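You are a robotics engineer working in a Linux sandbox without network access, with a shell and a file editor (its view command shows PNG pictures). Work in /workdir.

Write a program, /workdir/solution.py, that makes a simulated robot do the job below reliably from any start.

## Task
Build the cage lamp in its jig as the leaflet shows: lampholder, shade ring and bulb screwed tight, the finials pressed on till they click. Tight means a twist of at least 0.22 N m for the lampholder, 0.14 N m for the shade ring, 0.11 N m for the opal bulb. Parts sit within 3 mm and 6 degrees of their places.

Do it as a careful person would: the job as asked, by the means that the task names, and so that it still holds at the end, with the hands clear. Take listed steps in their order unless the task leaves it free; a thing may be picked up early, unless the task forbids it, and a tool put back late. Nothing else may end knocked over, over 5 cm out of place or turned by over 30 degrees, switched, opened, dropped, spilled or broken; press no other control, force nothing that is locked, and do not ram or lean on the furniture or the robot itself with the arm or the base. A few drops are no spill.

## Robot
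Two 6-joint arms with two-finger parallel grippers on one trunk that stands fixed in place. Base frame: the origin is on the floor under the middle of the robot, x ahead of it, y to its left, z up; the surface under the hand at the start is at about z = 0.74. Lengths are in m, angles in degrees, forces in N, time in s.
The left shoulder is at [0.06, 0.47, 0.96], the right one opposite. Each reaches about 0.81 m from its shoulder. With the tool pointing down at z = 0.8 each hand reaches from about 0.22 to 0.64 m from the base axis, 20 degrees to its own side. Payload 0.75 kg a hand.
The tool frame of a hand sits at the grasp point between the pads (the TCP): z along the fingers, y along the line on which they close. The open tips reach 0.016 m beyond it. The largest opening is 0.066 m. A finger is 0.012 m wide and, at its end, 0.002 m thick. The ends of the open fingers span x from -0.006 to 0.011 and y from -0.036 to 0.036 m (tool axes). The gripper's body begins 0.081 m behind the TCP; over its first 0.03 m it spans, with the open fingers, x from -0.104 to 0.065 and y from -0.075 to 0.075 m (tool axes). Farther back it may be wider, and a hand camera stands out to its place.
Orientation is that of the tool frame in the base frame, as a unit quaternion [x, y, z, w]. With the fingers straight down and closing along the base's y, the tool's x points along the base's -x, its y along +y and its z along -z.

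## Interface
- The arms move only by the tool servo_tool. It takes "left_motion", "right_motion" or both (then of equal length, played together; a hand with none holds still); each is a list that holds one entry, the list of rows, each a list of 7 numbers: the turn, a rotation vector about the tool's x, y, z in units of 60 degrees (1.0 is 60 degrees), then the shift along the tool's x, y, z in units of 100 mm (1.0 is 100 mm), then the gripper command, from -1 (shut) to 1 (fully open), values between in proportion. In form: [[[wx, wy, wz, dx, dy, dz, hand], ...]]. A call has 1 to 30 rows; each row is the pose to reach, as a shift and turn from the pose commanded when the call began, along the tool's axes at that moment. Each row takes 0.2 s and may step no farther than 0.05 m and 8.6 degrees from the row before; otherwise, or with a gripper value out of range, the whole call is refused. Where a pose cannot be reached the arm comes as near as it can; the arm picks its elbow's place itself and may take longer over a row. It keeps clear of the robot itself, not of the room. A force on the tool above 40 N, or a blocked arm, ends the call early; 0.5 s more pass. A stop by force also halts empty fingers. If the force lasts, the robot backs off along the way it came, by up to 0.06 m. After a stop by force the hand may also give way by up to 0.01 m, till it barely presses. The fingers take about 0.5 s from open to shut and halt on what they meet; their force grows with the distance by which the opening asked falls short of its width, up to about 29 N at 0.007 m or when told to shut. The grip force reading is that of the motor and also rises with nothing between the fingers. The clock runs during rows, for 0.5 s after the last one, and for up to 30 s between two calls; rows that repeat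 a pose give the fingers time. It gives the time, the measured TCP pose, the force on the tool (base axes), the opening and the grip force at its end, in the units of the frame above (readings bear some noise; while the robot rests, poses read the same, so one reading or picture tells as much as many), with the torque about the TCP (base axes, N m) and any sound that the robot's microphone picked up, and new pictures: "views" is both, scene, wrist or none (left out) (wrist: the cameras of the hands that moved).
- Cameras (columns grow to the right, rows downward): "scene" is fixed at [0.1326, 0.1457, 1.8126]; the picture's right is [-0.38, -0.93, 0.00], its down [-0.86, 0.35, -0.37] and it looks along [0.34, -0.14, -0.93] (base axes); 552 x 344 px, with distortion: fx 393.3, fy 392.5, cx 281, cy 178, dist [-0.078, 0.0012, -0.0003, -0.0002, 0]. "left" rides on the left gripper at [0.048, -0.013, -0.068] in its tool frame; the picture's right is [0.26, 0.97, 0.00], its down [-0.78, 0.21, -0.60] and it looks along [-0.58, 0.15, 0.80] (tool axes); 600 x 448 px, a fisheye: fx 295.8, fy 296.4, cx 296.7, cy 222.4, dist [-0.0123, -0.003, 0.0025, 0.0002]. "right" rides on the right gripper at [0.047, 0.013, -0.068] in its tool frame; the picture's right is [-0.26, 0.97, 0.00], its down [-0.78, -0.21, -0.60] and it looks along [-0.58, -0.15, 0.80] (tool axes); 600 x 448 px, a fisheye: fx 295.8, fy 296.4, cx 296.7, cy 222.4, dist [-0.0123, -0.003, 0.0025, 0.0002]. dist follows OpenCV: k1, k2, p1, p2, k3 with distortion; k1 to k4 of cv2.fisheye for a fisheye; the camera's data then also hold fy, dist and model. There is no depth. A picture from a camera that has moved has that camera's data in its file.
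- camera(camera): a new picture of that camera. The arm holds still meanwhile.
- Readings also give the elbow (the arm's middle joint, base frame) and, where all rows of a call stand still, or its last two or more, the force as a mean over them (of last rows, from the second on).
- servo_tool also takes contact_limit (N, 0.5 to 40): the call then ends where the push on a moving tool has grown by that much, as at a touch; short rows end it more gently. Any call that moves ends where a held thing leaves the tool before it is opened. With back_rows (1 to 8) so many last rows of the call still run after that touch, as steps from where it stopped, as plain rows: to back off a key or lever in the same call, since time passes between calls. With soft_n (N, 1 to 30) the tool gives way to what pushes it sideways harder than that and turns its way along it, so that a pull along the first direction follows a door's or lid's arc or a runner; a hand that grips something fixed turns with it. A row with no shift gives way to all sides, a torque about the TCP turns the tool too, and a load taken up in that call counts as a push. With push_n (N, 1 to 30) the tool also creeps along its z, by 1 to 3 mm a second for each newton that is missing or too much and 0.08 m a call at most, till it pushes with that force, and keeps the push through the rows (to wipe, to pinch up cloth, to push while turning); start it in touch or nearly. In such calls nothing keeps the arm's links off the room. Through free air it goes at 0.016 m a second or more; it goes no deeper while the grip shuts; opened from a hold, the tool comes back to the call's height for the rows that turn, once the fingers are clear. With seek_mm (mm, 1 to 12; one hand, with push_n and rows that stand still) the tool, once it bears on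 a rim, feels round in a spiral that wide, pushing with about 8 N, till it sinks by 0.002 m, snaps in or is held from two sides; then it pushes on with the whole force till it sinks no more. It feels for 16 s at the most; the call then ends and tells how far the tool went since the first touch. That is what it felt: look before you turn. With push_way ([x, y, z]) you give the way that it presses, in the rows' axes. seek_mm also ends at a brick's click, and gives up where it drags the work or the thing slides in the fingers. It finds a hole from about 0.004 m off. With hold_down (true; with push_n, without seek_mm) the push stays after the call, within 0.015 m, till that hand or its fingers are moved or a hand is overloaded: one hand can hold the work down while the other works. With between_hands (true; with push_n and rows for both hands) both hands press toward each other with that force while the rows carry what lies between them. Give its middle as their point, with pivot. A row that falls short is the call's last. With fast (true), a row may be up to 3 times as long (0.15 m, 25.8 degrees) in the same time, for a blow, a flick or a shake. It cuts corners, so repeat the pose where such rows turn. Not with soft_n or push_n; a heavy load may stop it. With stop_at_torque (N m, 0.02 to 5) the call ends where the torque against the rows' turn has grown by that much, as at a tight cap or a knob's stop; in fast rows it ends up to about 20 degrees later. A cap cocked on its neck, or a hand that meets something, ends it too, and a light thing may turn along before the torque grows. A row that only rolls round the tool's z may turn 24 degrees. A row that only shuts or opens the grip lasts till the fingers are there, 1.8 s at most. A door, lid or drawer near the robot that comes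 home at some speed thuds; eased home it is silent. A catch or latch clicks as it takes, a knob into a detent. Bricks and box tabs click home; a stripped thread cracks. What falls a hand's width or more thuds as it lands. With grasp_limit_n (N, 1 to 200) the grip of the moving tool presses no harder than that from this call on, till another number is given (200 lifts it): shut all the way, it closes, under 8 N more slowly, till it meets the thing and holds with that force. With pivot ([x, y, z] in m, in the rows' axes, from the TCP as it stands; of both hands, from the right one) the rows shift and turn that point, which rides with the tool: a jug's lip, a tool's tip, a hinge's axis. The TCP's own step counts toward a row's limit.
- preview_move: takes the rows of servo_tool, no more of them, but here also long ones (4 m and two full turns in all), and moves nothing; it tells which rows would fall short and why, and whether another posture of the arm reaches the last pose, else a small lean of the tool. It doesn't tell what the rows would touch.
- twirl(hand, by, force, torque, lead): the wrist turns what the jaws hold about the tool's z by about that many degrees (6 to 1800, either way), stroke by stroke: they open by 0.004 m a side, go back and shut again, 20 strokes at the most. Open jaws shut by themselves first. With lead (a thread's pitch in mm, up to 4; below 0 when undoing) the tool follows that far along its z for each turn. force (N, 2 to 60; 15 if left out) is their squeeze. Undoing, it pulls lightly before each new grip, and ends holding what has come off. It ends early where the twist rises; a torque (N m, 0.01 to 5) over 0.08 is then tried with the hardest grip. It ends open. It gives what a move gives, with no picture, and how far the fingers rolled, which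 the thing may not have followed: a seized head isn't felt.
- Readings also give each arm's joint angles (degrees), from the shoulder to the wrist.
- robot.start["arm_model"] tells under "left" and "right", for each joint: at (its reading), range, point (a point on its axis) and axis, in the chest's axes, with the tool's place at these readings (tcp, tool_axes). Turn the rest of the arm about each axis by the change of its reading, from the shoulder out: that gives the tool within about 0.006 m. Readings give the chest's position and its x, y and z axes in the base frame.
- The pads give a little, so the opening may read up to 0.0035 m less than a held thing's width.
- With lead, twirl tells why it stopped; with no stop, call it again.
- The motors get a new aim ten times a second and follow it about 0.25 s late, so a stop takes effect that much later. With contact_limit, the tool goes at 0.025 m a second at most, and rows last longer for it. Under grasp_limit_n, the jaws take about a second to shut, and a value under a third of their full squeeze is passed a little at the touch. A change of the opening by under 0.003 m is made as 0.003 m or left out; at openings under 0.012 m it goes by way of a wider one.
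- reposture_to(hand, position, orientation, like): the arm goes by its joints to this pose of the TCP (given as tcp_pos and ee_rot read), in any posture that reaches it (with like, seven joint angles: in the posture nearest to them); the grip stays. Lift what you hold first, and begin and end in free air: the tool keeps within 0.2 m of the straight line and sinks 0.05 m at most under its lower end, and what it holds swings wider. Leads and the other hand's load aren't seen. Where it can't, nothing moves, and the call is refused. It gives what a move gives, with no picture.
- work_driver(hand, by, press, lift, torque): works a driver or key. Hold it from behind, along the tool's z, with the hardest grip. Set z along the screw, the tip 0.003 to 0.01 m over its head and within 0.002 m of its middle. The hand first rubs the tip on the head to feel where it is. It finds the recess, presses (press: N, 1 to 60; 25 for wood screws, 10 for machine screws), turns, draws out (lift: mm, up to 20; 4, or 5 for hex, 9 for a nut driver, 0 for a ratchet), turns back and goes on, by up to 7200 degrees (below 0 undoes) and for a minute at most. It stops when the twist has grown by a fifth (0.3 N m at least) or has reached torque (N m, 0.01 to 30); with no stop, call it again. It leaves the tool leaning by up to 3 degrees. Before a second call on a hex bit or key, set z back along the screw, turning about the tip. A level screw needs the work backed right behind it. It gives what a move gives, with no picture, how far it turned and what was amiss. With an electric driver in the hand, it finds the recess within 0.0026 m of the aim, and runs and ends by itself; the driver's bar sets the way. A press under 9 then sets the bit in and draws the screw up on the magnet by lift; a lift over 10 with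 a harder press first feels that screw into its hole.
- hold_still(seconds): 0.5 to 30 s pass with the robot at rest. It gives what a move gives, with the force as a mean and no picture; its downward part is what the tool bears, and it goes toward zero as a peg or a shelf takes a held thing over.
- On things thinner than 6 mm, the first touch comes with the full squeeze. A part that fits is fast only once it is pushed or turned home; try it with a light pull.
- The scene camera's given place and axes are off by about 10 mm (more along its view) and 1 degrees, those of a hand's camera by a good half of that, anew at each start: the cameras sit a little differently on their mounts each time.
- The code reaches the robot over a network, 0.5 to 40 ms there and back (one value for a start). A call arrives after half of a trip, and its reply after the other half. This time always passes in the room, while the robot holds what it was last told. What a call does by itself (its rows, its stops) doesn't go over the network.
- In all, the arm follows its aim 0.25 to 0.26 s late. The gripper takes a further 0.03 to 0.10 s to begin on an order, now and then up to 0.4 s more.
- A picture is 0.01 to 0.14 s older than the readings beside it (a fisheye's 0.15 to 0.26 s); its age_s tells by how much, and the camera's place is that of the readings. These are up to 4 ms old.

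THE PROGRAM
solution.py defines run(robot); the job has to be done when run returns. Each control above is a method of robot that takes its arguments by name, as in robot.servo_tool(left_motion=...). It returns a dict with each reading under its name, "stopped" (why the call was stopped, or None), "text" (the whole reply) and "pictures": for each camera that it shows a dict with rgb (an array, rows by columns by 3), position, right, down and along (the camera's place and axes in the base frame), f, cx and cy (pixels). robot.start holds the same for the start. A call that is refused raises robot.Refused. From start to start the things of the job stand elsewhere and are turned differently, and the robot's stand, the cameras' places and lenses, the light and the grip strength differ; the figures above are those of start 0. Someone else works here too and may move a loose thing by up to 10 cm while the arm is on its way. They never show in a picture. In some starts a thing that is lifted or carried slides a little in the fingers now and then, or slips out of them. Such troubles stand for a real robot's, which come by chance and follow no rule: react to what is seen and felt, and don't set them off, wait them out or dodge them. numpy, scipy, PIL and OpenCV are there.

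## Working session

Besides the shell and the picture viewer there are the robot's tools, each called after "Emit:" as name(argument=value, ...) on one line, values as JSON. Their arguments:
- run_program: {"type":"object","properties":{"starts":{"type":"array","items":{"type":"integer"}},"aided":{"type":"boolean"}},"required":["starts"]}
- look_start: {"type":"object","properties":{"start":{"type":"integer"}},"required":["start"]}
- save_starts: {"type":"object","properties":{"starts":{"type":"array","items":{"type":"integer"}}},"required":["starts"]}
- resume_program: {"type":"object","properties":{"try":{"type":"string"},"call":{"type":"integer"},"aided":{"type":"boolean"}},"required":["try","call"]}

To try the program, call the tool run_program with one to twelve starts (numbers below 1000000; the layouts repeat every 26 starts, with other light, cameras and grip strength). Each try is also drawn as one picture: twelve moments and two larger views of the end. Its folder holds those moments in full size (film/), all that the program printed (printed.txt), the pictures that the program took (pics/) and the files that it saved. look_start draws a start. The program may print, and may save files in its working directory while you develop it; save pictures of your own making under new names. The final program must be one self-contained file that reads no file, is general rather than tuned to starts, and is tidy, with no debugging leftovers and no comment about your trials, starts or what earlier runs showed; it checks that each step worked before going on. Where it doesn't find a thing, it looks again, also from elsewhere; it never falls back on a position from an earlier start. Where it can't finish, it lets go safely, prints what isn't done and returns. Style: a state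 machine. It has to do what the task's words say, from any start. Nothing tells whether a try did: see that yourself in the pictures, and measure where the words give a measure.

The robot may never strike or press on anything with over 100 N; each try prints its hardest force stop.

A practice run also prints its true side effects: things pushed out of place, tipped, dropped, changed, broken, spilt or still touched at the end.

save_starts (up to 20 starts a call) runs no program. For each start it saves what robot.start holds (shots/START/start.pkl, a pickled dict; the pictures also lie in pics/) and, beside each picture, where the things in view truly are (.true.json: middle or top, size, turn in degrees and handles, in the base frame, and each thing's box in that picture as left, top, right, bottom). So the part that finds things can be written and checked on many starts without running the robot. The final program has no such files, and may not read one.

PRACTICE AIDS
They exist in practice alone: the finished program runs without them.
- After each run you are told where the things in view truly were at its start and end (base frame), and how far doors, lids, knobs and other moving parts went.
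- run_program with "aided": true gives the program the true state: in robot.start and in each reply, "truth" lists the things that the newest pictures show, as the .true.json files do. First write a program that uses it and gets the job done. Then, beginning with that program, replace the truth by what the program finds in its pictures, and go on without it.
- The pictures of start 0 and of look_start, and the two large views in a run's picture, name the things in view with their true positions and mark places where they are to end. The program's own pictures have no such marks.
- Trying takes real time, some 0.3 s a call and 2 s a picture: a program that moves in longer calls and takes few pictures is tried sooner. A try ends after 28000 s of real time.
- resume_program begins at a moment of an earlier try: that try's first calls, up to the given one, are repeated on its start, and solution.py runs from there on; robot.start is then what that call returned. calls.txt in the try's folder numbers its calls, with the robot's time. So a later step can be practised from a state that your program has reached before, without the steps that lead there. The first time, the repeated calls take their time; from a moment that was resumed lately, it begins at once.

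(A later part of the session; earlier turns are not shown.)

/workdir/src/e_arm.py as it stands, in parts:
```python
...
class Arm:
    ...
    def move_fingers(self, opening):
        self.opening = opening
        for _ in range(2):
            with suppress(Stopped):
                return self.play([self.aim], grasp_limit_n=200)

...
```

```bash
cd /workdir; awk '/^CHOOSE/{n++} n>=4' runs/016_start0/log.txt | cut -c1-210 | grep -v "camera" | sed -e 's/servo //' -e 's/grasp_limit_n=200//' | head -190
```

```text
CHOOSE hub (call 98, 233s, cpu 42) wall 03:49:32
  PLAN rib left cost 1.3 lean 45>25 + rib right cost 1.3 lean 52>51
FETCH rib (call 98, 233s, cpu 43) wall 03:49:33
  101 238.7s l16  hold[-32.6 -14.6 -103.6][1.2 -36.6 -51.6] w22.1 F[-7 6 -0] T[-0.18 -0.19 0.03]  
  102 242.4s l16  hold[-1.3 -1.1 -50.1][0.2 -0.2 0.1] w22.1 F[-2 2 -1] T[-0.01 -0.05 -0.03]  
  FIT 0103_17_rib 1 rib 0.85/99 d[-1.3 -0.0 0.8][1.0 0.4 1.5] drift [-0.2 -0.1 0.5]
GRASP rib (call 102, 242s, cpu 43) wall 03:49:47
  104 245.2s l11  hold[-1.3 -0.9 0.8][-0.1 -0.4 -0.3] w22.1 F[-0 0 -2] T[-0.12 0.06 -0.03]  
  105 246.1s l1   hold[-0.8 -0.9 0.7][-0.1 -0.2 -0.2] w4.2 F[-2 2 0] T[-0.15 -0.05 -0.20]  
  106 248.3s l8  seat[344.2 112.5 -128.3][13.1 -18.3 -17.3] w4.2 F[1 -1 -1] T[-0.01 0.03 0.00]  
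BRING rib (call 106, 248s, cpu 43) wall 03:49:54
  107 257.0s r29   w46.6 F[1 2 2] T[-0.07 0.01 -0.05]  
  108 261.5s l20  seat[-1.8 0.8 -2.3][0.4 0.3 0.1] w4.2 F[-0 -1 -2] T[0.00 0.02 0.06]  
FETCH rib (call 108, 262s, cpu 46) wall 03:50:18
  109 267.3s r26  hold[1.3 -1.4 -48.2][0.4 0.4 -0.3] w22.6 F[1 2 -1] T[-0.09 -0.12 -0.02]  
  FIT 0111_18_rib 2 rib 0.83/119 d[0.0 -0.6 -0.8][0.1 -0.5 1.0] drift [-0.0 0.4 -1.3 -0.3 -0.6 0.9]
GRASP rib (call 109, 267s, cpu 46) wall 03:50:30
  112 269.5s r8  hold[-0.2 -1.3 -0.1][0.3 -0.3 -0.2] w22.6 F[4 5 0] T[0.01 -0.05 -0.01]  
  113 270.4s r1   hold[-0.4 -1.2 0.2][0.2 -0.0 -0.1] w5.0 F[2 4 -0] T[0.02 -0.06 -0.06]  
  114 271.4s l1    w22.1 F[0 -4 -0] T[0.23 0.05 0.08]  
  115 273.5s l8   w22.1 F[0 1 -2] T[0.03 0.12 0.03]  
BRING rib (call 115, 274s, cpu 46) wall 03:50:41
  116 280.1s r29  seat[-0.1 -1.3 31.8][-0.3 0.0 -0.1] w5.0 F[5 2 -1] T[-0.05 0.08 0.13]  
ALIGN rib (call 116, 280s, cpu 46) wall 03:50:52
  118 284.9s l19   w65.9 F[-3 14 -1] T[0.13 0.11 0.14]  
  119 289.0s l18   w65.9 F[5 -18 -2] T[0.14 -0.01 0.19]  
  FIT 0120_19_rib 2 rib 0.84/222 d[-1.5 -2.1 1.1][-0.4 1.2 -0.8] | jig 0.53/90 | cord grip 0.00/0 hub 0.92/169 d[-0.0 0.2 0.0][-0.1 -0.0 -0.5] drift [-1.1 0.4 0.8 0.1 0.9 -3.3]
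INSERT rib (call 119, 289s, cpu 47) wall 03:51:11
  121 290.9s r6  seat[0.7 -1.0 22.0][-0.1 0.0 0.1] w5.0 F[6 2 -1] T[0.06 0.11 0.11]  
  122 292.9s r7  seat[0.4 0.4 14.6][-0.0 -0.1 0.0] w5.0 F[-1 -1 -3] T[0.08 -0.21 -0.30]  
  123 294.8s r7  seat[1.8 -0.3 -0.5][0.4 -0.2 -0.3] w5.0 F[-6 -2 1] T[0.13 -0.16 -0.30]  
RELEASE rib (call 123, 295s, cpu 47) wall 03:51:23
  124 295.8s r1   hold[-0.3 1.1 1.4][-0.2 -0.4 -1.5] w22.9 F[-7 -3 -1] T[0.06 -0.11 -0.22]  
  125 298.1s r9  hold[-1.4 1.2 -49.4][0.1 -0.6 -2.2] w22.9 F[4 2 -1] T[-0.10 -0.02 0.08]  
VERIFY rib (call 125, 298s, cpu 47) wall 03:51:27
  FIT 0127_20_rib 2 rib 0.88/267 d[0.2 -0.2 0.0][0.9 1.0 -0.3] | jig 0.55/82 | cord grip 0.00/0 hub 0.91/174 d[0.0 0.2 0.0][0.1 0.0 -0.1] drift [0.9 -0.0 0.5 -0.1 1.8 0.5]
  FIT 0127_21_rib 2 rib 0.18/278 d[-0.1 0.4 -0.6][-0.0 1.0 3.0] | jig 0.54/82 | cord grip 0.00/0 hub 0.89/172 d[0.1 0.1 0.0][0.1 0.1 -0.1] drift [0.8 0.1 0.4 -0.5 0.9 1.2]
CHOOSE rib (call 125, 298s, cpu 47) wall 03:51:31
  PLAN rib left cost 0.9 lean 45>24 + rib right cost 0.9 lean 14>12
FETCH rib (call 125, 298s, cpu 49) wall 03:51:33
  128 306.4s l24  hold[43.8 133.3 -118.0][-7.4 13.8 -101.5] w22.4 F[6 -12 -3] T[0.14 -0.05 0.16]  
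  129 311.7s l23  hold[2.9 2.2 -50.4][-0.3 0.4 -0.4] w22.4 F[2 -2 -2] T[0.09 -0.05 0.00]  
  FIT 0130_22_rib 1 rib 0.84/92 d[-1.0 -0.6 0.2][0.3 -0.2 1.2] drift [-0.3 -0.1 0.3]
GRASP rib (call 129, 312s, cpu 50) wall 03:51:50
  131 314.4s l11  hold[0.0 1.6 -0.4][-0.2 -0.1 0.1] w22.4 F[-1 1 -2] T[-0.15 0.02 -0.17]  
  132 315.8s l4  hold[1.3 0.3 -1.4][-0.1 0.0 -0.4] w22.4 F[-2 2 -1] T[0.04 -0.04 -0.05]  
  133 316.7s l1   hold[1.5 0.1 -1.4][0.0 0.0 -0.3] w4.2 F[-2 2 0] T[-0.07 0.16 -0.09]  
  134 319.1s l9  seat[134.1 0.8 -126.6][-22.2 -32.7 135.2] w4.2 F[-1 1 -3] T[-0.09 0.01 -0.15]  
BRING rib (call 134, 319s, cpu 50) wall 03:52:00
  135 325.4s l28  seat[97.4 -4.5 -51.7][4.3 -16.5 -113.5] w4.2 F[-4 6 -2] T[-0.08 -0.18 -0.10]  
  136 331.4s l27  seat[0.2 -0.5 -0.9][0.2 -0.0 -0.2] w4.2 F[3 -3 -1] T[0.22 0.13 -0.10]  
FETCH rib (call 136, 331s, cpu 50) wall 03:52:21
  137 337.5s r26  hold[0.3 0.1 -51.0][0.2 -0.2 0.2] w22.9 F[-0 -1 -0] T[-0.05 -0.02 0.01]  
  FIT 0139_23_rib 2 rib 0.73/169 d[-1.7 -1.3 -0.1][0.1 0.6 -0.3] drift [-1.1 -0.6 -0.2 0.1 -0.2 0.3]
GRASP rib (call 137, 338s, cpu 51) wall 03:52:35
  140 340.2s r10  hold[1.6 0.8 -0.3][0.1 0.1 -0.3] w22.9 F[-2 -4 -2] T[0.25 -0.03 0.04]  
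  141 341.5s r4  hold[-0.3 -0.7 0.3][0.3 0.2 0.1] w22.9 F[1 3 0] T[-0.21 0.16 0.01]  
  142 342.4s r1   hold[-0.4 -0.8 0.3][0.2 0.1 0.1] w4.5 F[1 3 0] T[-0.27 0.19 0.00]  
  143 343.3s l1    w22.1 F[2 -1 0] T[0.02 0.15 -0.01]  
  144 345.7s l9   w22.1 F[-1 0 -1] T[-0.02 0.02 0.00]  
BRING rib (call 144, 346s, cpu 51) wall 03:52:49
  145 349.7s r16  seat[-88.2 40.7 78.4][2.2 -2.7 -1.0] w4.5 F[-8 -9 -5] T[0.10 -0.25 -0.06]  
  146 353.2s r15  seat[0.1 -0.8 33.7][-0.2 -0.1 0.2] w4.5 F[-9 -7 -6] T[0.20 -0.21 0.01]  
ALIGN rib (call 146, 353s, cpu 51) wall 03:53:03
  148 358.7s l23   w65.9 F[2 -5 -1] T[0.17 0.06 0.14]  
  FIT 0149_24_rib 2 rib 0.73/274 d[-0.6 1.1 -0.4][-0.4 0.4 -1.4] | jig 0.75/223 | cord grip 0.00/0 hub 0.92/268 d[0.1 0.2 0.0][-0.1 0.1 -0.0] drift [-0.3 -0.3 -0.3 0.6 -0.0 0.3]
INSERT rib (call 148, 359s, cpu 51) wall 03:53:16
  150 360.7s r6  seat[0.7 0.9 24.6][0.2 -0.3 0.2] w4.5 F[4 3 0] T[-0.03 0.04 0.00]  
  151 362.6s r7  seat[3.9 0.3 20.5][0.5 -0.4 0.0] w4.5 F[6 5 6] T[0.04 0.02 -0.02]  
  152 367.9s r24  seat[4.3 -0.9 20.1][-1.5 1.7 -0.2] w4.5 F[7 3 5] T[0.07 0.04 0.03]  
  153 371.3s r14  seat[1.4 0.8 18.6][-1.7 1.9 2.1] w4.5 F[-1 0 -1] T[0.17 -0.24 -0.04]  
  154 375.0s r16  seat[3.1 -2.4 18.0][-2.0 1.9 -2.1] w4.5 F[7 2 4] T[-0.19 0.16 0.05]  
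  155 378.9s r17  seat[13.6 -5.2 15.1][1.1 -2.0 -0.9] w4.5 F[-5 -8 9] T[0.11 -0.08 0.06]  
  156 380.9s r7  seat[16.8 -13.0 2.3][0.6 -1.3 -1.7] w4.5 F[1 -6 7] T[0.08 0.13 0.06]  
RELEASE rib (call 156, 381s, cpu 52) wall 03:54:00
  157 381.8s r1   hold[-12.9 11.0 4.1][-0.5 -0.2 -3.2] w22.6 F[-2 -1 2] T[-0.06 -0.02 0.02]   heard: thud
  158 383.8s r7  hold[-13.3 9.7 -45.2][-0.3 -0.3 -3.2] w22.6 F[6 3 1] T[0.00 0.02 -0.05]  
VERIFY rib (call 158, 384s, cpu 52) wall 03:54:05
  FIT 0160_25_rib 2 rib 0.21/341 d[0.4 -0.3 0.5][-0.7 0.9 1.7] | jig 0.77/227 | cord grip 0.00/0 hub 0.92/268 d[-0.1 0.1 0.0][0.0 0.1 1.1] drift [0.7 -0.0 0.3 -0.1 -0.5 -0.8]
  FIT 0160_26_rib 2 rib 0.23/360 d[0.4 -0.1 0.0][0.6 -0.4 1.6] | jig 0.77/227 | cord grip 0.00/0 hub 0.92/272 d[-0.1 0.1 0.0][0.0 0.1 1.1] drift [0.8 0.0 0.2 -0.1 -0.5 -0.8]
  FIT 0161_27_rib 3 rib 0.20/527 d[0.2 -0.1 0.5][-0.8 0.6 1.3] | jig 0.75/360 | cord grip 0.00/0 hub 0.93/395 d[-0.1 0.2 0.0][0.1 0.1 1.2] drift [0.8 -0.0 0.2 -0.2 -0.5 -0.8 0.7 -0.1 0.3]
  FIT 0161_28_rib 3 rib 0.21/563 d[0.3 0.1 -0.6][0.8 -0.2 -0.7] | jig 0.75/360 | cord grip 0.00/0 hub 0.94/401 d[-0.1 0.2 0.0][0.1 0.1 1.2] drift [0.8 -0.0 0.2 -0.2 -0.3 -1.4 0.8 -0.0 0.2]
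  162 389.8s r17  hold[17.2 -2.0 35.3][6.3 -20.5 14.5] w65.9 F[-1 -1 -2] T[0.06 -0.19 -0.10]  
  FIT 0163_29_rib 3 rib 0.16/511 d[-0.5 -0.3 0.4][-1.2 -0.3 -1.4] | jig 0.77/311 | cord grip 0.00/0 hub 0.92/389 d[-0.0 0.1 0.0][0.1 0.2 1.2] drift [-0.4 -0.4 -1.0 0.7 0.0 0.2 -1.2 0.1 -0.4]
  FIT 0163_30_rib 3 rib 0.20/538 d[-0.1 0.1 -0.6][0.9 -0.4 0.5] | jig 0.77/312 | cord grip 0.00/0 hub 0.92/397 d[-0.1 0.1 0.0][0.1 0.2 1.2] drift [-0.2 -0.3 -1.1 0.8 0.0 0.2 -1.2 0.2 -0.5]
  SETBACK the rib is not on its seat
RECOVER rib (call 162, 390s, cpu 54) wall 03:54:21
  164 391.4s l1    w22.1 F[3 -9 -1] T[0.15 0.13 0.16]  
  165 393.7s l9   w22.1 F[1 -6 -1] T[0.19 0.12 0.18]  
  166 394.7s r1   hold[17.3 -1.3 35.1][6.8 -20.3 15.4] w22.4 F[4 2 0] T[0.04 0.19 -0.01]  
  167 396.9s r8  hold[34.2 6.1 -11.1][6.7 -20.2 15.5] w22.4 F[1 -0 -3] T[0.10 0.03 -0.02]  
SEARCH rib (call 167, 397s, cpu 54) wall 03:54:28
  168 398.2s l1    w65.9 F[0 -5 1] T[0.18 0.08 0.17]  
  170 401.4s r11  hold[43.4 74.9 47.7][9.4 -16.6 24.6] w65.9 F[-3 -1 -1] T[0.12 -0.19 -0.13]  
  FIT 0171_31_rib 2 rib 0.18/374 d[0.5 -0.1 0.4][1.6 1.8 5.7] | jig 0.75/257 | cord grip 0.04/1 hub 0.92/255 d[-0.1 0.0 0.0][0.1 0.2 1.1] drift [0.9 0.0 0.1 -0.9 0.3 -0.9]
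  FIT 0171_32_rib 2 rib 0.13/384 d[0.0 0.1 -0.6][-0.6 0.6 1.9] | jig 0.75/257 | cord grip 0.04/1 hub 0.92/260 d[-0.0 0.1 0.0][0.1 0.2 1.1] drift [1.0 0.0 -0.0 -1.0 0.3 -0.8]
  172 405.1s r12   w65.9 F[-0 0 0] T[-0.01 0.15 -0.03]  
  174 409.8s r19   w65.9 F[-3 -3 -2] T[0.03 -0.17 0.01]  
TIDY  (call 174, 410s, cpu 58) wall 03:54:54
CHOOSE  (call 174, 410s, cpu 58) wall 03:54:54
  PLAN rib left cost 1.0 lean 73>45 + rib right cost 1.0 lean 14>12
FETCH rib (call 174, 410s, cpu 61) wall 03:54:57
  177 426.4s l29  hold[-250.1 -246.5 235.2][15.9 31.2 32.0] w23.4 F[6 -5 -2] T[0.03 -0.17 0.19]  
  178 432.5s l28  hold[1.1 0.1 -50.8][-0.1 0.6 -0.1] w23.4 F[3 1 -3] T[0.21 -0.07 0.11]  
  FIT 0179_33_rib 1 rib 0.85/99 d[0.3 -0.5 0.4][0.7 0.2 0.9] drift [0.1 -0.2 0.2]
GRASP rib (call 178, 432s, cpu 66) wall 03:55:25
  180 435.1s l10  hold[-3.0 -0.3 -1.1][-0.1 0.5 0.6] w23.4 F[0 -0 -1] T[0.08 -0.03 0.07]  
  181 436.4s l4  hold[2.1 -0.5 1.1][0.3 0.1 -0.2] w23.4 F[4 0 -3] T[-0.20 0.05 -0.16]  
  182 437.4s l1   hold[2.3 -0.0 1.1][0.2 0.2 -0.3] w5.0 F[6 1 0] T[-0.20 0.00 -0.13]  
  183 439.3s l7  seat[219.9 391.0 -109.3][-20.6 24.2 35.7] w5.0 F[4 1 -3] T[-0.12 -0.03 0.04]  
BRING rib (call 183, 439s, cpu 67) wall 03:55:32
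  184 443.3s l16  seat[163.7 189.9 15.5][-4.9 16.3 19.8] w5.0 F[2 -0 -4] T[-0.12 0.13 -0.18]  
  185 447.1s l16  seat[0.7 -0.2 -1.2][0.2 -0.4 0.0] w5.0 F[2 -3 -1] T[-0.11 -0.03 0.20]  
FETCH rib (call 185, 447s, cpu 67) wall 03:55:44
  186 452.2s r21  hold[90.8 86.9 -11.3][-14.8 10.4 69.6] w22.1 F[-0 0 -5] T[-0.07 0.02 0.01]  
  187 456.9s r21  hold[0.8 0.8 -49.9][0.1 0.2 -0.1] w22.1 F[0 2 1] T[-0.16 0.18 -0.02]  
  FIT 0189_34_rib 2 rib 0.74/189 d[0.5 -1.1 0.0][-0.0 0.3 -0.7] drift [0.0 -0.7 0.0 0.3 0.3 -0.0]
GRASP rib (call 187, 457s, cpu 67) wall 03:56:04
  190 459.4s r9  hold[-1.0 -0.4 -0.6][0.1 -0.3 0.2] w22.1 F[-0 -0 -2] T[0.27 -0.16 0.02]  
  191 460.3s r1   hold[-1.1 -0.3 -0.7][0.0 -0.3 0.1] w4.2 F[-0 -1 0] T[0.21 -0.18 0.02]  
  192 461.0s l1    w22.9 F[-2 2 -2] T[-0.15 -0.05 0.15]  
  193 462.9s l7   w22.9 F[1 -2 -1] T[0.03 0.03 -0.05]  
BRING rib (call 193, 463s, cpu 67) wall 03:56:14
  194 467.1s r17  seat[-145.3 -32.4 121.5][0.3 -0.5 11.7] w4.2 F[-6 -7 -7] T[0.07 -0.29 -0.05]  
  195 471.1s r17  seat[1.5 0.0 30.2][-0.2 0.1 -0.3] w4.2 F[12 9 4] T[-0.19 0.14 0.03]  
ALIGN rib (call 195, 471s, cpu 68) wall 03:56:26
  197 475.8s l19   w65.9 F[-3 5 -3] T[-0.22 -0.01 0.00]  
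  FIT 0199_35_rib 3 rib 0.76/438 d[0.3 0.3 -1.4][-0.5 0.7 -2.4] | jig 0.83/332 | cord grip 0.07/1 hub 0.90/356 d[-0.1 0.1 0.0][-0.0 0.1 1.2] drift [-0.6 -0.9 -0.8 0.3 1.1 -0.7 0.8 -0.3 -0.3]
INSERT rib (call 197, 476s, cpu 69) wall 03:56:40
  200 478.7s r8  seat[0.7 0.2 24.3][0.2 -0.0 0.1] w4.2 F[6 5 1] T[-0.04 0.18 0.03]  
  201 480.9s r8  seat[2.0 -0.3 17.0][0.2 -0.4 0.2] w4.2 F[9 5 3] T[-0.16 0.09 0.02]  
  202 483.1s r8  seat[3.0 -1.8 -1.3][0.2 -0.1 -0.2] w4.2 F[0 -1 0] T[0.18 -0.25 -0.11]  
RELEASE rib (call 202, 483s, cpu 69) wall 03:56:54
  203 484.0s r1   hold[-1.3 2.1 0.9][0.4 -0.8 -2.5] w22.1 F[11 7 2] T[-0.10 0.26 0.02]  
  204 486.1s r8  hold[-1.1 3.2 -49.7][0.6 -0.7 -2.5] w22.1 F[3 2 -0] T[0.00 0.10 0.02]  
VERIFY rib (call 204, 486s, cpu 69) wall 03:56:58
  FIT 0206_36_rib 2 rib 0.75/358 d[0.4 -0.4 -0.3][2.3 0.7 1.0] | jig 0.84/211 | cord grip 0.00/0 hub 0.84/247 d[-0.0 -0.1 0.0][0.4 0.2 1.6] drift [1.1 -0.5 -0.1 -0.2 -0.9 -0.5]
  FIT 0206_37_rib 2 rib 0.29/352 d[-0.1 0.3 0.8][0.1 1.0 -0.7] | jig 0.84/211 | cord grip 0.00/0 hub 0.82/251 d[0.0 -0.1 0.0][0.5 0.1 1.6] drift [0.8 -0.4 0.4 -0.4 -0.7 -0.7]
CHOOSE rib (call 204, 486s, cpu 69) wall 03:57:02
  PLAN rib left cost 1.1 lean 52>50
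FETCH rib (call 204, 486s, cpu 70) wall 03:57:02
  207 491.9s l17  hold[-199.1 -122.2 57.9][6.0 9.9 -6.7] w23.0 F[-12 4 -1] T[0.08 -0.12 0.15]  
  208 495.7s l16  hold[1.2 0.2 -50.7][-0.1 0.3 -0.4] w23.0 F[1 1 -2] T[0.03 -0.08 0.05]  
  FIT 0209_38_rib 1 rib 0.85/137 d[0.1 -0.9 0.4][0.1 0.3 0.7] drift [0.1 -0.2 0.3]
GRASP rib (call 208, 496s, cpu 71) wall 03:57:13
  210 498.1s l9  hold[1.4 0.0 0.5][-0.0 0.3 -0.2] w23.0 F[5 1 -3] T[-0.06 0.18 -0.09]  
  211 499.0s l1   hold[1.4 -0.0 0.4][-0.1 0.3 -0.0] w5.1 F[5 -0 -0] T[-0.04 0.04 -0.05]  
  212 500.9s l7  seat[-16.5 343.5 -22.8][-0.9 2.9 -30.7] w5.1 F[5 0 -2] T[-0.13 0.15 -0.15]  
BRING rib (call 212, 501s, cpu 71) wall 03:57:19
  213 507.2s l27  seat[-2.5 0.5 29.6][0.7 0.4 -0.4] w5.1 F[-5 3 -2] T[-0.03 0.04 0.08]  
ALIGN rib (call 213, 507s, cpu 71) wall 03:57:27
  215 513.2s r25   w65.9 F[0 -1 -1] T[0.27 0.04 0.11]  
  FIT 0216_39_rib 2 rib 0.75/235 d[-1.0 1.4 -0.0][0.1 0.1 -0.5] | jig 0.78/96 | cord grip 0.00/0 hub 0.90/149 d[0.1 -0.1 0.0][0.4 0.2 1.5] drift [0.5 -0.0 -1.3 1.2 0.1 -0.4]
INSERT rib (call 215, 513s, cpu 72) wall 03:57:40
  217 515.1s l6  seat[-0.7 1.4 20.2][0.4 0.4 0.3] w5.1 F[-2 2 -2] T[-0.06 -0.13 0.20]  
  218 517.1s l7  seat[-0.8 0.6 14.3][0.2 0.2 -0.1] w5.1 F[2 -1 -2] T[-0.07 -0.12 0.22]  
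  219 519.0s l7  seat[2.2 -0.2 -1.0][-0.3 0.2 0.6] w5.1 F[10 -6 0] T[0.07 0.29 -0.21]  
RELEASE rib (call 219, 519s, cpu 72) wall 03:57:50
  220 519.9s l1   hold[0.8 0.3 1.2][-0.3 0.1 0.4] w23.0 F[2 -2 0] T[-0.07 -0.05 0.13]  
  221 522.5s l10  hold[1.2 -0.9 -48.7][-0.2 0.3 0.6] w23.0 F[-5 2 -2] T[-0.09 -0.09 0.23]  
VERIFY rib (call 221, 522s, cpu 72) wall 03:57:54
  FIT 0223_40_rib 2 rib 0.85/321 d[0.7 0.0 -0.0][-0.2 2.5 -0.1] | jig 0.80/97 | cord grip 0.00/0 hub 0.87/158 d[-0.0 -0.1 0.0][0.3 0.8 1.1] drift [0.0 0.0 -0.4 1.5 0.2 -0.6]
  FIT 0223_41_rib 2 rib 0.24/345 d[-0.1 0.5 -0.8][-1.2 1.7 4.1] | jig 0.81/97 | cord grip 0.00/0 hub 0.82/161 d[0.1 -0.1 0.0][0.3 0.8 1.0] drift [-0.7 1.2 0.1 1.2 0.3 -0.4]
CHOOSE rib (call 221, 522s, cpu 72) wall 03:57:57
  PLAN rib left cost 3.0 lean 45>47
FETCH rib (call 221, 522s, cpu 75) wall 03:58:00
  224 532.0s r30   w65.9 F[1 1 0] T[-0.04 -0.22 -0.03]  
  225 537.2s l23  hold[1.1 0.7 -51.0][0.3 -0.0 -0.1] w23.0 F[-7 8 -2] T[-0.07 -0.18 -0.15]  
  FIT 0226_42_rib 1 rib 0.83/189 d[0.5 -0.4 0.5][0.2 -0.0 0.1] drift [0.1 -0.1 0.5]
GRASP rib (call 225, 537s, cpu 75) wall 03:58:14
  227 539.6s l9  hold[1.3 -0.9 -0.5][0.5 0.0 -0.1] w23.0 F[-7 7 -2] T[-0.17 -0.07 -0.13]  
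  228 540.9s l4  hold[-0.5 -1.3 1.2][0.4 -0.1 0.0] w23.0 F[6 -5 -0] T[0.16 0.04 0.09]  
  229 541.8s l1   hold[0.7 0.1 0.3][0.0 0.0 0.4] w5.1 F[-0 2 1] T[0.00 -0.14 -0.21]  
  230 543.6s l6  seat[49.2 286.2 -22.3][5.3 0.4 149.0] w5.1 F[-7 7 -3] T[-0.04 -0.18 -0.14]  
BRING rib (call 230, 544s, cpu 75) wall 03:58:21
  231 558.6s l21  seat[55.6 76.9 134.5][36.3 -57.7 -109.3] w5.1 F[7 -7 -1] T[-0.07 -0.18 -0.01]  
  232 563.1s l20  seat[13.5 60.1 69.7][8.2 -20.9 -22.6] w5.1 F[3 -2 2] T[0.17 0.04 -0.12]  
  233 567.7s l20  seat[1.9 0.3 34.1][0.1 -0.3 0.1] w5.1 F[7 -7 1] T[0.18 0.04 -0.11]  
ALIGN rib (call 233, 568s, cpu 85) wall 03:59:05
  235 574.0s r27   w65.9 F[1 6 1] T[-0.17 0.03 -0.18]  
  FIT 0236_43_rib 2 rib 0.68/288 d[-3.2 -1.7 -0.9][0.4 0.3 -0.3] | jig 0.75/191 | cord grip 0.00/0 hub 0.89/204 d[0.1 -0.1 0.0][0.4 0.7 0.4] drift [0.7 -1.5 -1.7 1.1 1.5 0.1]
INSERT rib (call 235, 574s, cpu 86) wall 03:59:19
  237 575.9s l6  seat[1.6 0.8 23.2][0.2 -0.3 0.1] w5.1 F[7 -8 0] T[0.19 0.04 -0.18]  
  238 577.9s l7  seat[-1.2 -3.8 19.6][-0.2 -0.5 -0.6] w5.1 F[5 -6 2] T[0.08 0.03 -0.04]  
  239 583.0s l23  seat[-0.1 -0.5 20.8][2.4 1.4 -0.3] w5.1 F[-11 13 -2] T[-0.19 -0.03 0.15]  
  240 586.3s l14  seat[-0.5 -1.5 19.5][2.3 1.5 1.8] w5.1 F[-8 8 -2] T[-0.15 -0.10 0.17]  
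  241 590.0s l16  seat[-3.2 -5.4 18.2][2.0 1.4 -2.3] w5.1 F[11 -13 4] T[0.37 -0.02 -0.08]  
  242 594.8s l20  seat[-2.0 -11.8 16.7][-2.0 -1.4 -1.0] w5.1 F[1 -2 8] T[0.12 -0.08 -0.08]  
  243 596.5s l6  seat[-6.1 -17.4 13.5][-2.2 -1.6 -1.4] w6.1 F[4 -8 10] T[0.30 -0.38 0.13]  
  244 598.5s l7  seat[-6.7 -21.4 12.0][-2.9 -2.3 -2.3] w6.2 F[-3 -0 11] T[0.06 -0.48 0.24]  
```

```bash
cd /workdir; for s in 11 21; do echo "== $s"; awk '/^CHOOSE/{n++} n>=4' runs/016_start$s/log.txt | cut -c1-170 | grep -v "camera" | sed -e 's/servo //' -e 's/grasp_limit_n=200//' | head -34; done; grep -l "left the tool" runs/*/log.txt; grep -h -B3 "left the tool" runs/*/log.txt | cut -c1-200 | head -30
```

```text
== 11
CHOOSE  (call 96, 251s, cpu 52) wall 03:50:15
  PLAN hub right cost 0.0 lean 0>0
FETCH hub (call 96, 251s, cpu 52) wall 03:50:16
  98 255.8s r14  hold[-1.3 0.6 -51.3][-0.2 -0.2 -0.0] w46.6 F[3 2 -1] T[0.00 -0.14 0.08]  
  FIT 0099_13_hub 1 hub 0.88/273 d[0.2 0.3 -0.0][0.0 0.0 -0.2] drift [0.0 0.1 -0.5]
GRASP hub (call 98, 256s, cpu 52) wall 03:50:22
  100 258.4s r10  hold[-0.8 0.4 -0.4][-0.0 0.0 0.0] w46.6 F[-1 -1 -2] T[0.08 -0.24 0.06]  
  101 259.4s r1   hold[-1.1 0.5 -0.5][-0.0 -0.2 0.1] w29.9 F[5 4 0] T[-0.20 0.44 -0.11]  
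  102 261.5s r8  seat[-74.7 -165.0 -24.7][-0.4 0.2 -63.4] w29.9 F[-1 -1 -4] T[0.06 0.01 -0.04]  
BRING hub (call 102, 262s, cpu 52) wall 03:50:30
  103 265.3s l16   w66.0 F[7 -5 1] T[-0.10 -0.23 -0.04]  
  104 268.8s l15   w66.0 F[0 1 0] T[-0.10 0.08 -0.02]  
  105 274.6s r23  seat[-1.6 -0.9 59.4][-0.5 0.5 -0.1] w29.9 F[7 7 -2] T[-0.12 0.20 -0.01]  
ALIGN hub (call 105, 275s, cpu 53) wall 03:50:54
  107 280.1s l23   w66.0 F[0 -1 -1] T[-0.05 -0.02 0.03]  
  109 285.0s l20   w66.0 F[1 -8 -1] T[0.14 -0.06 0.08]  
  FIT 0110_14_hub 3 hub 0.84/576 d[0.2 0.3 0.3][-0.0 0.1 0.2] | jig 0.74/380 | cord grip 0.77/145 d[0.0 0.0 0.0][0.0 0.0 0.1] drift [-0.8 1.0 -0.6 0.1 0.4 -0.7 0.5 0.3 -0
INSERT hub (call 109, 285s, cpu 54) wall 03:51:17
  111 286.8s r5  seat[-0.6 -0.1 54.1][0.1 0.1 -0.1] w29.9 F[1 2 -2] T[0.16 -0.10 -0.02]  
  112 288.5s r6  seat[-0.9 -1.3 42.2][-0.4 0.1 0.3] w29.9 F[-1 -1 -5] T[0.25 -0.14 0.00]  
  113 290.4s r7  seat[-0.9 -1.1 30.6][-0.2 0.3 -0.0] w29.9 F[2 2 -4] T[-0.09 0.18 -0.03]  
  114 293.0s r10  seat[0.1 0.6 -0.0][0.2 -0.2 -0.0] w29.9 F[5 6 5] T[-0.20 0.24 -0.01]  
RELEASE hub (call 114, 293s, cpu 54) wall 03:51:32
  115 293.9s r1   hold[-1.4 -0.2 -0.1][0.2 -0.4 0.1] w46.9 F[6 6 1] T[-0.14 0.18 -0.02]  
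  116 295.9s r7  hold[-0.3 0.1 -51.1][0.1 -0.5 0.1] w46.9 F[-1 -1 -1] T[0.11 -0.01 -0.03]  
VERIFY hub (call 116, 296s, cpu 54) wall 03:51:36
  FIT 0118_15_hub 2 hub 0.84/472 d[-0.2 -0.2 -0.0][-0.1 0.0 -0.1] | jig 0.72/226 | cord grip 0.35/90 d[-0.1 -0.0 0.0][0.0 -0.2 0.0] drift [0.3 0.6 -0.5 -0.6 0.8 -0.4]
  FIT 0118_16_hub 2 hub 0.17/451 d[-0.3 1.1 -1.1][1.9 -0.5 3.6] | jig 0.71/210 | cord grip 0.24/65 d[0.0 -0.0 0.0][-0.0 0.1 -0.0] drift [0.2 0.6 -0.5 -0.6 0.7 -0.7]
  FIT 0118_17_hub 2 hub 0.19/468 d[1.7 0.5 -0.3][1.9 -2.5 0.9] | jig 0.70/214 | cord grip 0.24/36 d[-0.0 -0.0 0.0][-0.0 -0.0 -0.0] drift [0.2 0.5 -0.4 0.5 1.4 -1.6]
CHOOSE hub (call 116, 296s, cpu 54) wall 03:51:41
  PLAN rib left cost 3.3 lean 26>24
FETCH rib (call 116, 296s, cpu 57) wall 03:51:44
  SETBACK no path was found for the right arm
RECOVER rib (call 116, 296s, cpu 69) wall 03:52:01
== 21
CHOOSE hub (call 99, 254s, cpu 44) wall 03:50:18
  PLAN rib left cost 2.1 lean 55>56
FETCH rib (call 99, 254s, cpu 45) wall 03:50:19
  102 259.2s l17  hold[183.5 10.0 36.9][-13.3 3.4 55.1] w22.9 F[-9 1 -1] T[0.12 -0.20 0.14]  
  103 262.9s l16  hold[-1.6 0.2 -50.4][0.1 -0.3 0.1] w22.9 F[3 1 -1] T[0.04 0.08 -0.10]  
  FIT 0104_17_rib 1 rib 0.76/197 d[1.3 1.3 -0.0][-0.1 -0.5 -0.6] drift [0.2 0.3 0.3]
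GRASP rib (call 103, 263s, cpu 45) wall 03:50:31
  105 265.3s l9  hold[-0.9 0.6 1.6][-0.3 -0.1 0.0] w22.9 F[3 0 -1] T[0.11 0.01 0.00]  
  106 266.2s l1   hold[-0.6 -0.1 1.3][-0.0 0.0 0.1] w4.8 F[4 1 0] T[0.03 -0.03 0.05]  
  107 268.1s l7  seat[20.6 377.1 -24.1][-1.3 1.8 -90.2] w4.8 F[4 0 -1] T[0.04 -0.02 0.01]  
BRING rib (call 107, 268s, cpu 45) wall 03:50:38
  108 273.9s r26   w46.6 F[-2 -1 -0] T[0.04 -0.02 0.02]  
  109 279.3s l23  seat[182.7 365.5 121.1][96.8 3.2 -146.6] w4.8 F[1 -1 -5] T[-0.09 -0.20 0.15]  
  110 284.3s l22  seat[155.3 144.8 223.7][-51.7 -8.4 45.4] w4.8 F[2 -1 -5] T[-0.13 -0.10 -0.11]  
  111 289.3s l22  seat[-5.0 0.3 28.9][0.1 0.7 -0.1] w4.8 F[-4 7 -3] T[-0.01 0.00 -0.01]  
ALIGN rib (call 111, 289s, cpu 46) wall 03:51:11
  113 294.8s r23   w65.5 F[-3 -3 -3] T[0.09 -0.15 -0.19]  
  FIT 0114_18_rib 2 rib 0.62/251 d[-1.4 -0.9 0.6][-0.3 0.5 -0.0] | jig 0.60/116 | cord grip 0.00/0 hub 0.88/225 d[0.1 0.1 0.0][-0.1 0.0 0.0] drift [-1.4 0.2 1.5 -0.5 -0.3
INSERT rib (call 113, 295s, cpu 46) wall 03:51:24
  115 296.6s l5  seat[-0.7 -0.6 22.1][-0.1 0.3 0.2] w4.8 F[-0 0 -1] T[-0.14 0.04 -0.18]  
  116 298.5s l7  seat[-1.1 -0.3 11.2][0.0 0.4 0.1] w4.8 F[3 -5 -1] T[-0.04 0.07 -0.03]  
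  117 300.2s l6  seat[6.3 3.6 -1.8][-0.1 -0.4 0.7] w5.2 F[6 -9 4] T[0.10 -0.03 0.11]  
RELEASE rib (call 117, 300s, cpu 47) wall 03:51:35
  118 301.9s l1   hold[-0.4 -0.0 1.6][0.6 0.5 -0.3] w22.9 F[-2 3 -1] T[-0.06 0.09 0.01]  
  119 303.9s l7  hold[-1.6 2.0 -49.8][0.3 0.4 -0.4] w22.9 F[0 0 -0] T[0.05 -0.09 0.06]  
VERIFY rib (call 119, 304s, cpu 47) wall 03:51:41
  FIT 0121_19_rib 2 rib 0.82/342 d[0.4 0.1 -0.1][-1.7 0.1 -0.9] | jig 0.52/92 | cord grip 0.00/0 hub 0.87/217 d[0.0 0.0 0.0][-0.3 -0.1 -0.8] drift [-1.0 0.0 -0.4 -0.2 0.0
  FIT 0121_20_rib 2 rib 0.34/351 d[-2.0 0.1 -3.1][-1.7 0.8 1.0] | jig 0.51/88 | cord grip 0.00/0 hub 0.86/211 d[0.3 0.0 0.0][-0.3 0.1 -0.7] drift [-2.1 0.2 -0.3 -0.8 0.0 
CHOOSE rib (call 119, 304s, cpu 47) wall 03:51:45
  SETBACK no way was found to carry the rib
RECOVER  (call 119, 304s, cpu 48) wall 03:51:47
CHOOSE  (call 119, 304s, cpu 48) wall 03:51:47
  SETBACK no way was found to carry the rib
RECOVER  (call 119, 304s, cpu 49) wall 03:51:48
runs/008_start19/log.txt
  69 153.2s servo r10  hold[-1.7 -1.1 -2.7][0.3 -0.4 0.3] w46.6 F[-2 -1 -1] T[0.00 -0.24 -0.07]  right joints allow a turn about the tool's z of: [240.0, -110.0]
  70 154.6s servo r4  hold[0.0 0.3 -1.1][-0.1 -0.1 -0.2] w46.6 F[-5 -2 -1] T[0.03 -0.23 -0.13]  right joints allow a turn about the tool's z of: [240.0, -110.0]
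  71 156.0s servo r1 grasp_limit_n=200  hold[0.1 -0.3 -1.2][0.1 0.1 -0.0] w30.2 F[-2 -1 -0] T[0.15 0.10 -0.04]  right joints allow a turn about the tool's z of: [240.0, -110.0]
  72 158.0s servo r7  seat[-13.7 -141.8 -23.2][-0.0 0.8 30.8] w0.0 F[2 1 -0] T[-0.15 0.13 0.08] stopped in row 6 (right hand): the held thing left the tool; the commanded pose is now the measured one 
  73 158.7s repos r  seat[-14.3 -142.0 -23.3][0.1 1.0 30.9] w0.0 F[-6 -2 -0] T[0.09 -0.24 -0.07]  
  SETBACK the right arm was stopped: stopped in row 6 (right hand): the held thing left the tool; the commanded pose is now the measured one
--
    ~~~~~~~~~^^^^^^^^^^^^^^^^^^^^^^^^^^^^^^^^^^^^^^^^^^^^^^^^^^^^^^^^^^^^
  File "solution.py", line 790, in play
    raise Setback(f"the {self.side} arm was stopped: {reply['stopped']}")
<run_path>.Setback: the right arm was stopped: stopped in row 6 (right hand): the held thing left the tool; the commanded pose is now the measured one
```

```bash
cd /workdir; sed -n 1,75p src/b_views.py; sed -n '/^def freedom/,$p' src/d_vision.py | head -150
```

```text
# ------------------------------------------------------------- calibration

class Linkage:
    """One arm as it truly is. Its errors: joint offsets, tilt and shift of its foot, and
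    turn and shift of its camera."""

    SPREAD = np.r_[rad([1, 1, 1, 3, 3, 3, 0.5, 0.5]), [0.003] * 3, rad([0.7] * 3), [0.008] * 3]

    def __init__(self, side):
        self.side = side
        self.errors = np.zeros(len(self.SPREAD))
        self.mount = None

    def foot(self, errors=None):
        e = self.errors if errors is None else errors
        return shifted(turned(np.eye(4), np.r_[e[6:8], 0], shoulder(self.side)), e[8:11])

    def tool(self, q, errors=None):
        """The true pose of the tool at the joint readings q."""
        e = self.errors if errors is None else errors
        return self.foot(e) @ forward(self.side, q + e[:6])

    def joints(self, t):
        """The joint readings at which the tool truly has the poses t."""
        return backward(self.side, inverse(self.foot()) @ t) - self.errors[:6]

    def lens(self, errors=None):
        e = self.errors if errors is None else errors
        return pose(self.mount[:3, 3] + e[14:], turn(e[11:14]) @ self.mount[:3, :3])

    def camera(self, q, errors=None):
        return self.tool(q, errors) @ self.lens(errors)


def told_pose(reply, side):
    return pose(reply[side + "_tcp_pos"], Rotation.from_quat(reply[side + "_ee_rot"]).as_matrix())


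def told_camera(picture):
    axes = np.array([picture["right"], picture["down"], picture["along"]]).T
    return pose(picture["position"], Rotation.from_matrix(axes).as_matrix())


class View:
    """A picture of a hand's fisheye camera, with the place that it was taken from and the
    parts of the robot that stand in it."""

    def __init__(self, arm, picture):
        self.linkage, self.picture, self.width = arm.linkage, picture, arm.width
        self.other = arm.other.spheres(loaded=False)
        self.rgb = np.asarray(picture["rgb"], np.float32)
        self.focal = np.array([picture["f"], picture["fy"]])
        self.middle = np.array([picture["cx"], picture["cy"]])
        self.nudge = np.zeros(6)
        self.locate()

    def locate(self):
        link = self.linkage
        self.q = backward(link.side, told_camera(self.picture) @ inverse(link.mount))
        t = link.camera(self.q)
        self.camera = pose(t[:3, 3] + self.nudge[:3], turn(self.nudge[3:]) @ t[:3, :3])
        self.eye = self.camera[:3, 3]
        self.tool = self.camera @ inverse(link.lens())
        self.robot = np.vstack([placed(self.tool, fingers(self.width)), self.other])

    def project(self, points):
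        c = (points - self.eye) @ self.camera[:3, :3]
        r = np.hypot(c[..., 0], c[..., 1]) + 1e-12
        angle = np.arctan2(r, c[..., 2])
        bent = angle * np.polyval(np.r_[self.picture["dist"][3::-1], 1], np.minimum(angle, 1.3) ** 2)
        return c[..., :2] * (bent / r)[..., None] * self.focal + self.middle

    def inside(self, pixels, border=3):
        size = np.array(self.rgb.shape[1::-1])
        return (((pixels > border) & (pixels < size - 1 - border)).all(-1)
def freedom(shift=0.0, tilt=0.0, spin=0.0, lift=0.0):
    """The ways that a thing may be off, as columns of twists about its middle: metres and degrees."""
    return np.diag([shift, shift, lift, rad(tilt), rad(tilt), rad(spin)])


def swings(thing, point, axes, angles):
    """The freedom of a thing to swing by some degrees about each of three axes through a point."""
    turns = axes.T * rad(angles)[:, None]
    return np.hstack([np.cross(turns, thing.middle - point), turns]).T


class Guess:
    """Things that move as one within the freedom of the first, and how much of each way they have used."""

    def __init__(self, things, ways=freedom()):
        if len(things) == 1 and things[0].round:
            axis = things[0].place[:3, 2]
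            ways = np.vstack([ways[:3], ways[3:] - np.outer(axis, axis @ ways[3:])])
        self.things, self.pivot = things, things[0].middle
        self.ways = ways[:, norm(ways, axis=0) > 1e-9]
        self.amounts = np.zeros(self.ways.shape[1])

    @property
    def move(self):
        twist = self.ways @ self.amounts
        return shifted(turned(np.eye(4), twist[3:], self.pivot), twist[:3])

    def traces(self, view, drift, screens, reach, most):
        return [Trace(view, thing, shifted(self.move @ thing.place, drift), screens[thing], reach, most)
                for thing in self.things]

    def slopes(self, trace):
        """How far each edge point moves across its edge in the picture with each way."""
        return np.hstack([trace.slide, np.cross(trace.points - apply(self.move, self.pivot), trace.slide)]) @ self.ways

    def search(self, views, drifts, screens):
        """Takes the amounts, up to two or three, at which most edges meet steps."""
        scale = max(view.focal[0] / norm(view.eye - self.pivot) for view in views)
        slack = norm(self.ways[:3], axis=1).max() + self.things[0].shape.radius * norm(self.ways[3:], axis=1).max() / 2
        reach = int(np.clip(2.5 * slack * scale, 5, 40))
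        traces = [trace for view, drift in zip(views, drifts)
                  for trace in self.traces(view, drift, screens, reach, 500 // max(2, len(views), len(self.things)))]
        slopes = np.float32(np.concatenate([self.slopes(trace) for trace in traces]))
        if len(slopes) < 8:
            return self.amounts
        grid, rows = np.arange(-reach - 4, reach + 4.5, 0.5), np.arange(len(slopes))
        steps, strengths = (np.concatenate([getattr(t, n) for t in traces]) for n in ("steps", "strengths"))
        chance = np.random.default_rng(0)
        tries = chance.normal(size=(2000, len(self.amounts)))
        stride = 1 / np.sqrt((slopes ** 2).mean(0) * len(self.amounts) + 4)
        for width in np.geomspace(max(1.2, reach / 8), 1, 5):
            table = (strengths[..., None] * np.exp(-0.5 * ((steps[..., None] - grid) / width) ** 2)).max(1)
            cells = np.clip(2 * (np.float32(tries) @ slopes.T - grid[0]) + 0.5, 0, len(grid) - 1).astype(int)
            scores = table[rows, cells].mean(1) - (0.003 + 0.6 / len(slopes)) * (tries ** 2).sum(1)
            best = tries[np.argsort(-scores)[:40]]
            spread = 1.5 * width * stride * chance.normal(size=(800, len(stride)))
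            tries = np.vstack([best, np.repeat(best, 20, 0) + spread])
        self.amounts = best[0]
        return self.amounts


class Fit:
    """Sets the poses of some things so that their edges agree with the views. Each view may have
    drifted a little, which the landmarks among the things tell."""

    def __init__(self, guesses, views, spheres_without, drift=0.0006, landmarks=()):
        self.guesses, self.views, self.drift = guesses, views, drift
        self.screens = {thing: spheres_without(thing) for guess in guesses for thing in guess.things}
        self.drifts = np.zeros((len(views), 3))
        for k, view in enumerate(views if landmarks else ()):
            self.drifts[k] = drift * Guess(landmarks, freedom(drift, lift=drift)).search([view], [0], self.screens)
        for guess in guesses:
            if guess.ways.size:
                guess.search(views, self.drifts, self.screens)
        for _ in range(2):
            self.refine()
        self.places = {thing: guess.move @ thing.place for guess in guesses for thing in guess.things}

    def refine(self):
        state = np.concatenate([guess.amounts for guess in self.guesses] + [self.drifts.ravel() / self.drift])
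        ends = np.cumsum([0] + [len(guess.amounts) for guess in self.guesses] + [3] * len(self.views))
        blocks = []
        for k, guess in enumerate(self.guesses):
            for n, (view, drift) in enumerate(zip(self.views, self.drifts), len(self.guesses)):
                reach = int(np.clip(0.003 * view.focal[0] / norm(view.eye - guess.pivot), 6, 14))
                for thing, trace in zip(guess.things, guess.traces(view, drift, self.screens, reach, 300)):
                    slopes = np.zeros((len(trace.points), len(state)))
                    slopes[:, ends[k]:ends[k + 1]] = guess.slopes(trace)
                    slopes[:, ends[n]:ends[n + 1]] = trace.slide * self.drift
                    blocks.append((thing, trace, slopes))
        change = np.zeros(len(state))
        for width in (2, 2, 1.5, 1.2, 1, 0.8, 0.8, 0.8):
            normal, pull = np.eye(len(state)), -state
            for _, trace, slopes in blocks:
                fits = trace.agreement(slopes @ change, width)
                weights = 0.4 * trace.strengths * fits / (fits.sum(1, keepdims=True) + 0.1)
                weights /= 1 + (trace.ROUGHNESS * trace.scale[:, None]) ** 2
                normal += slopes.T @ (slopes * weights.sum(1)[:, None])
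                pull += slopes.T @ (weights * trace.steps).sum(1)
            change = np.linalg.solve(normal, pull)
        for k, guess in enumerate(self.guesses):
            guess.amounts = (state + change)[ends[k]:ends[k + 1]]
        self.drifts = (state + change)[ends[len(self.guesses)]:].reshape(-1, 3) * self.drift
        self.seen, met = Counter(), Counter()
        for thing, trace, slopes in blocks:
            self.seen[thing] += trace.outline.sum()
            met[thing] += trace.agreement(slopes @ change, 1.2).max(1)[trace.outline].sum()
        self.support = {thing: met[thing] / (count + 3) for thing, count in self.seen.items()}
```

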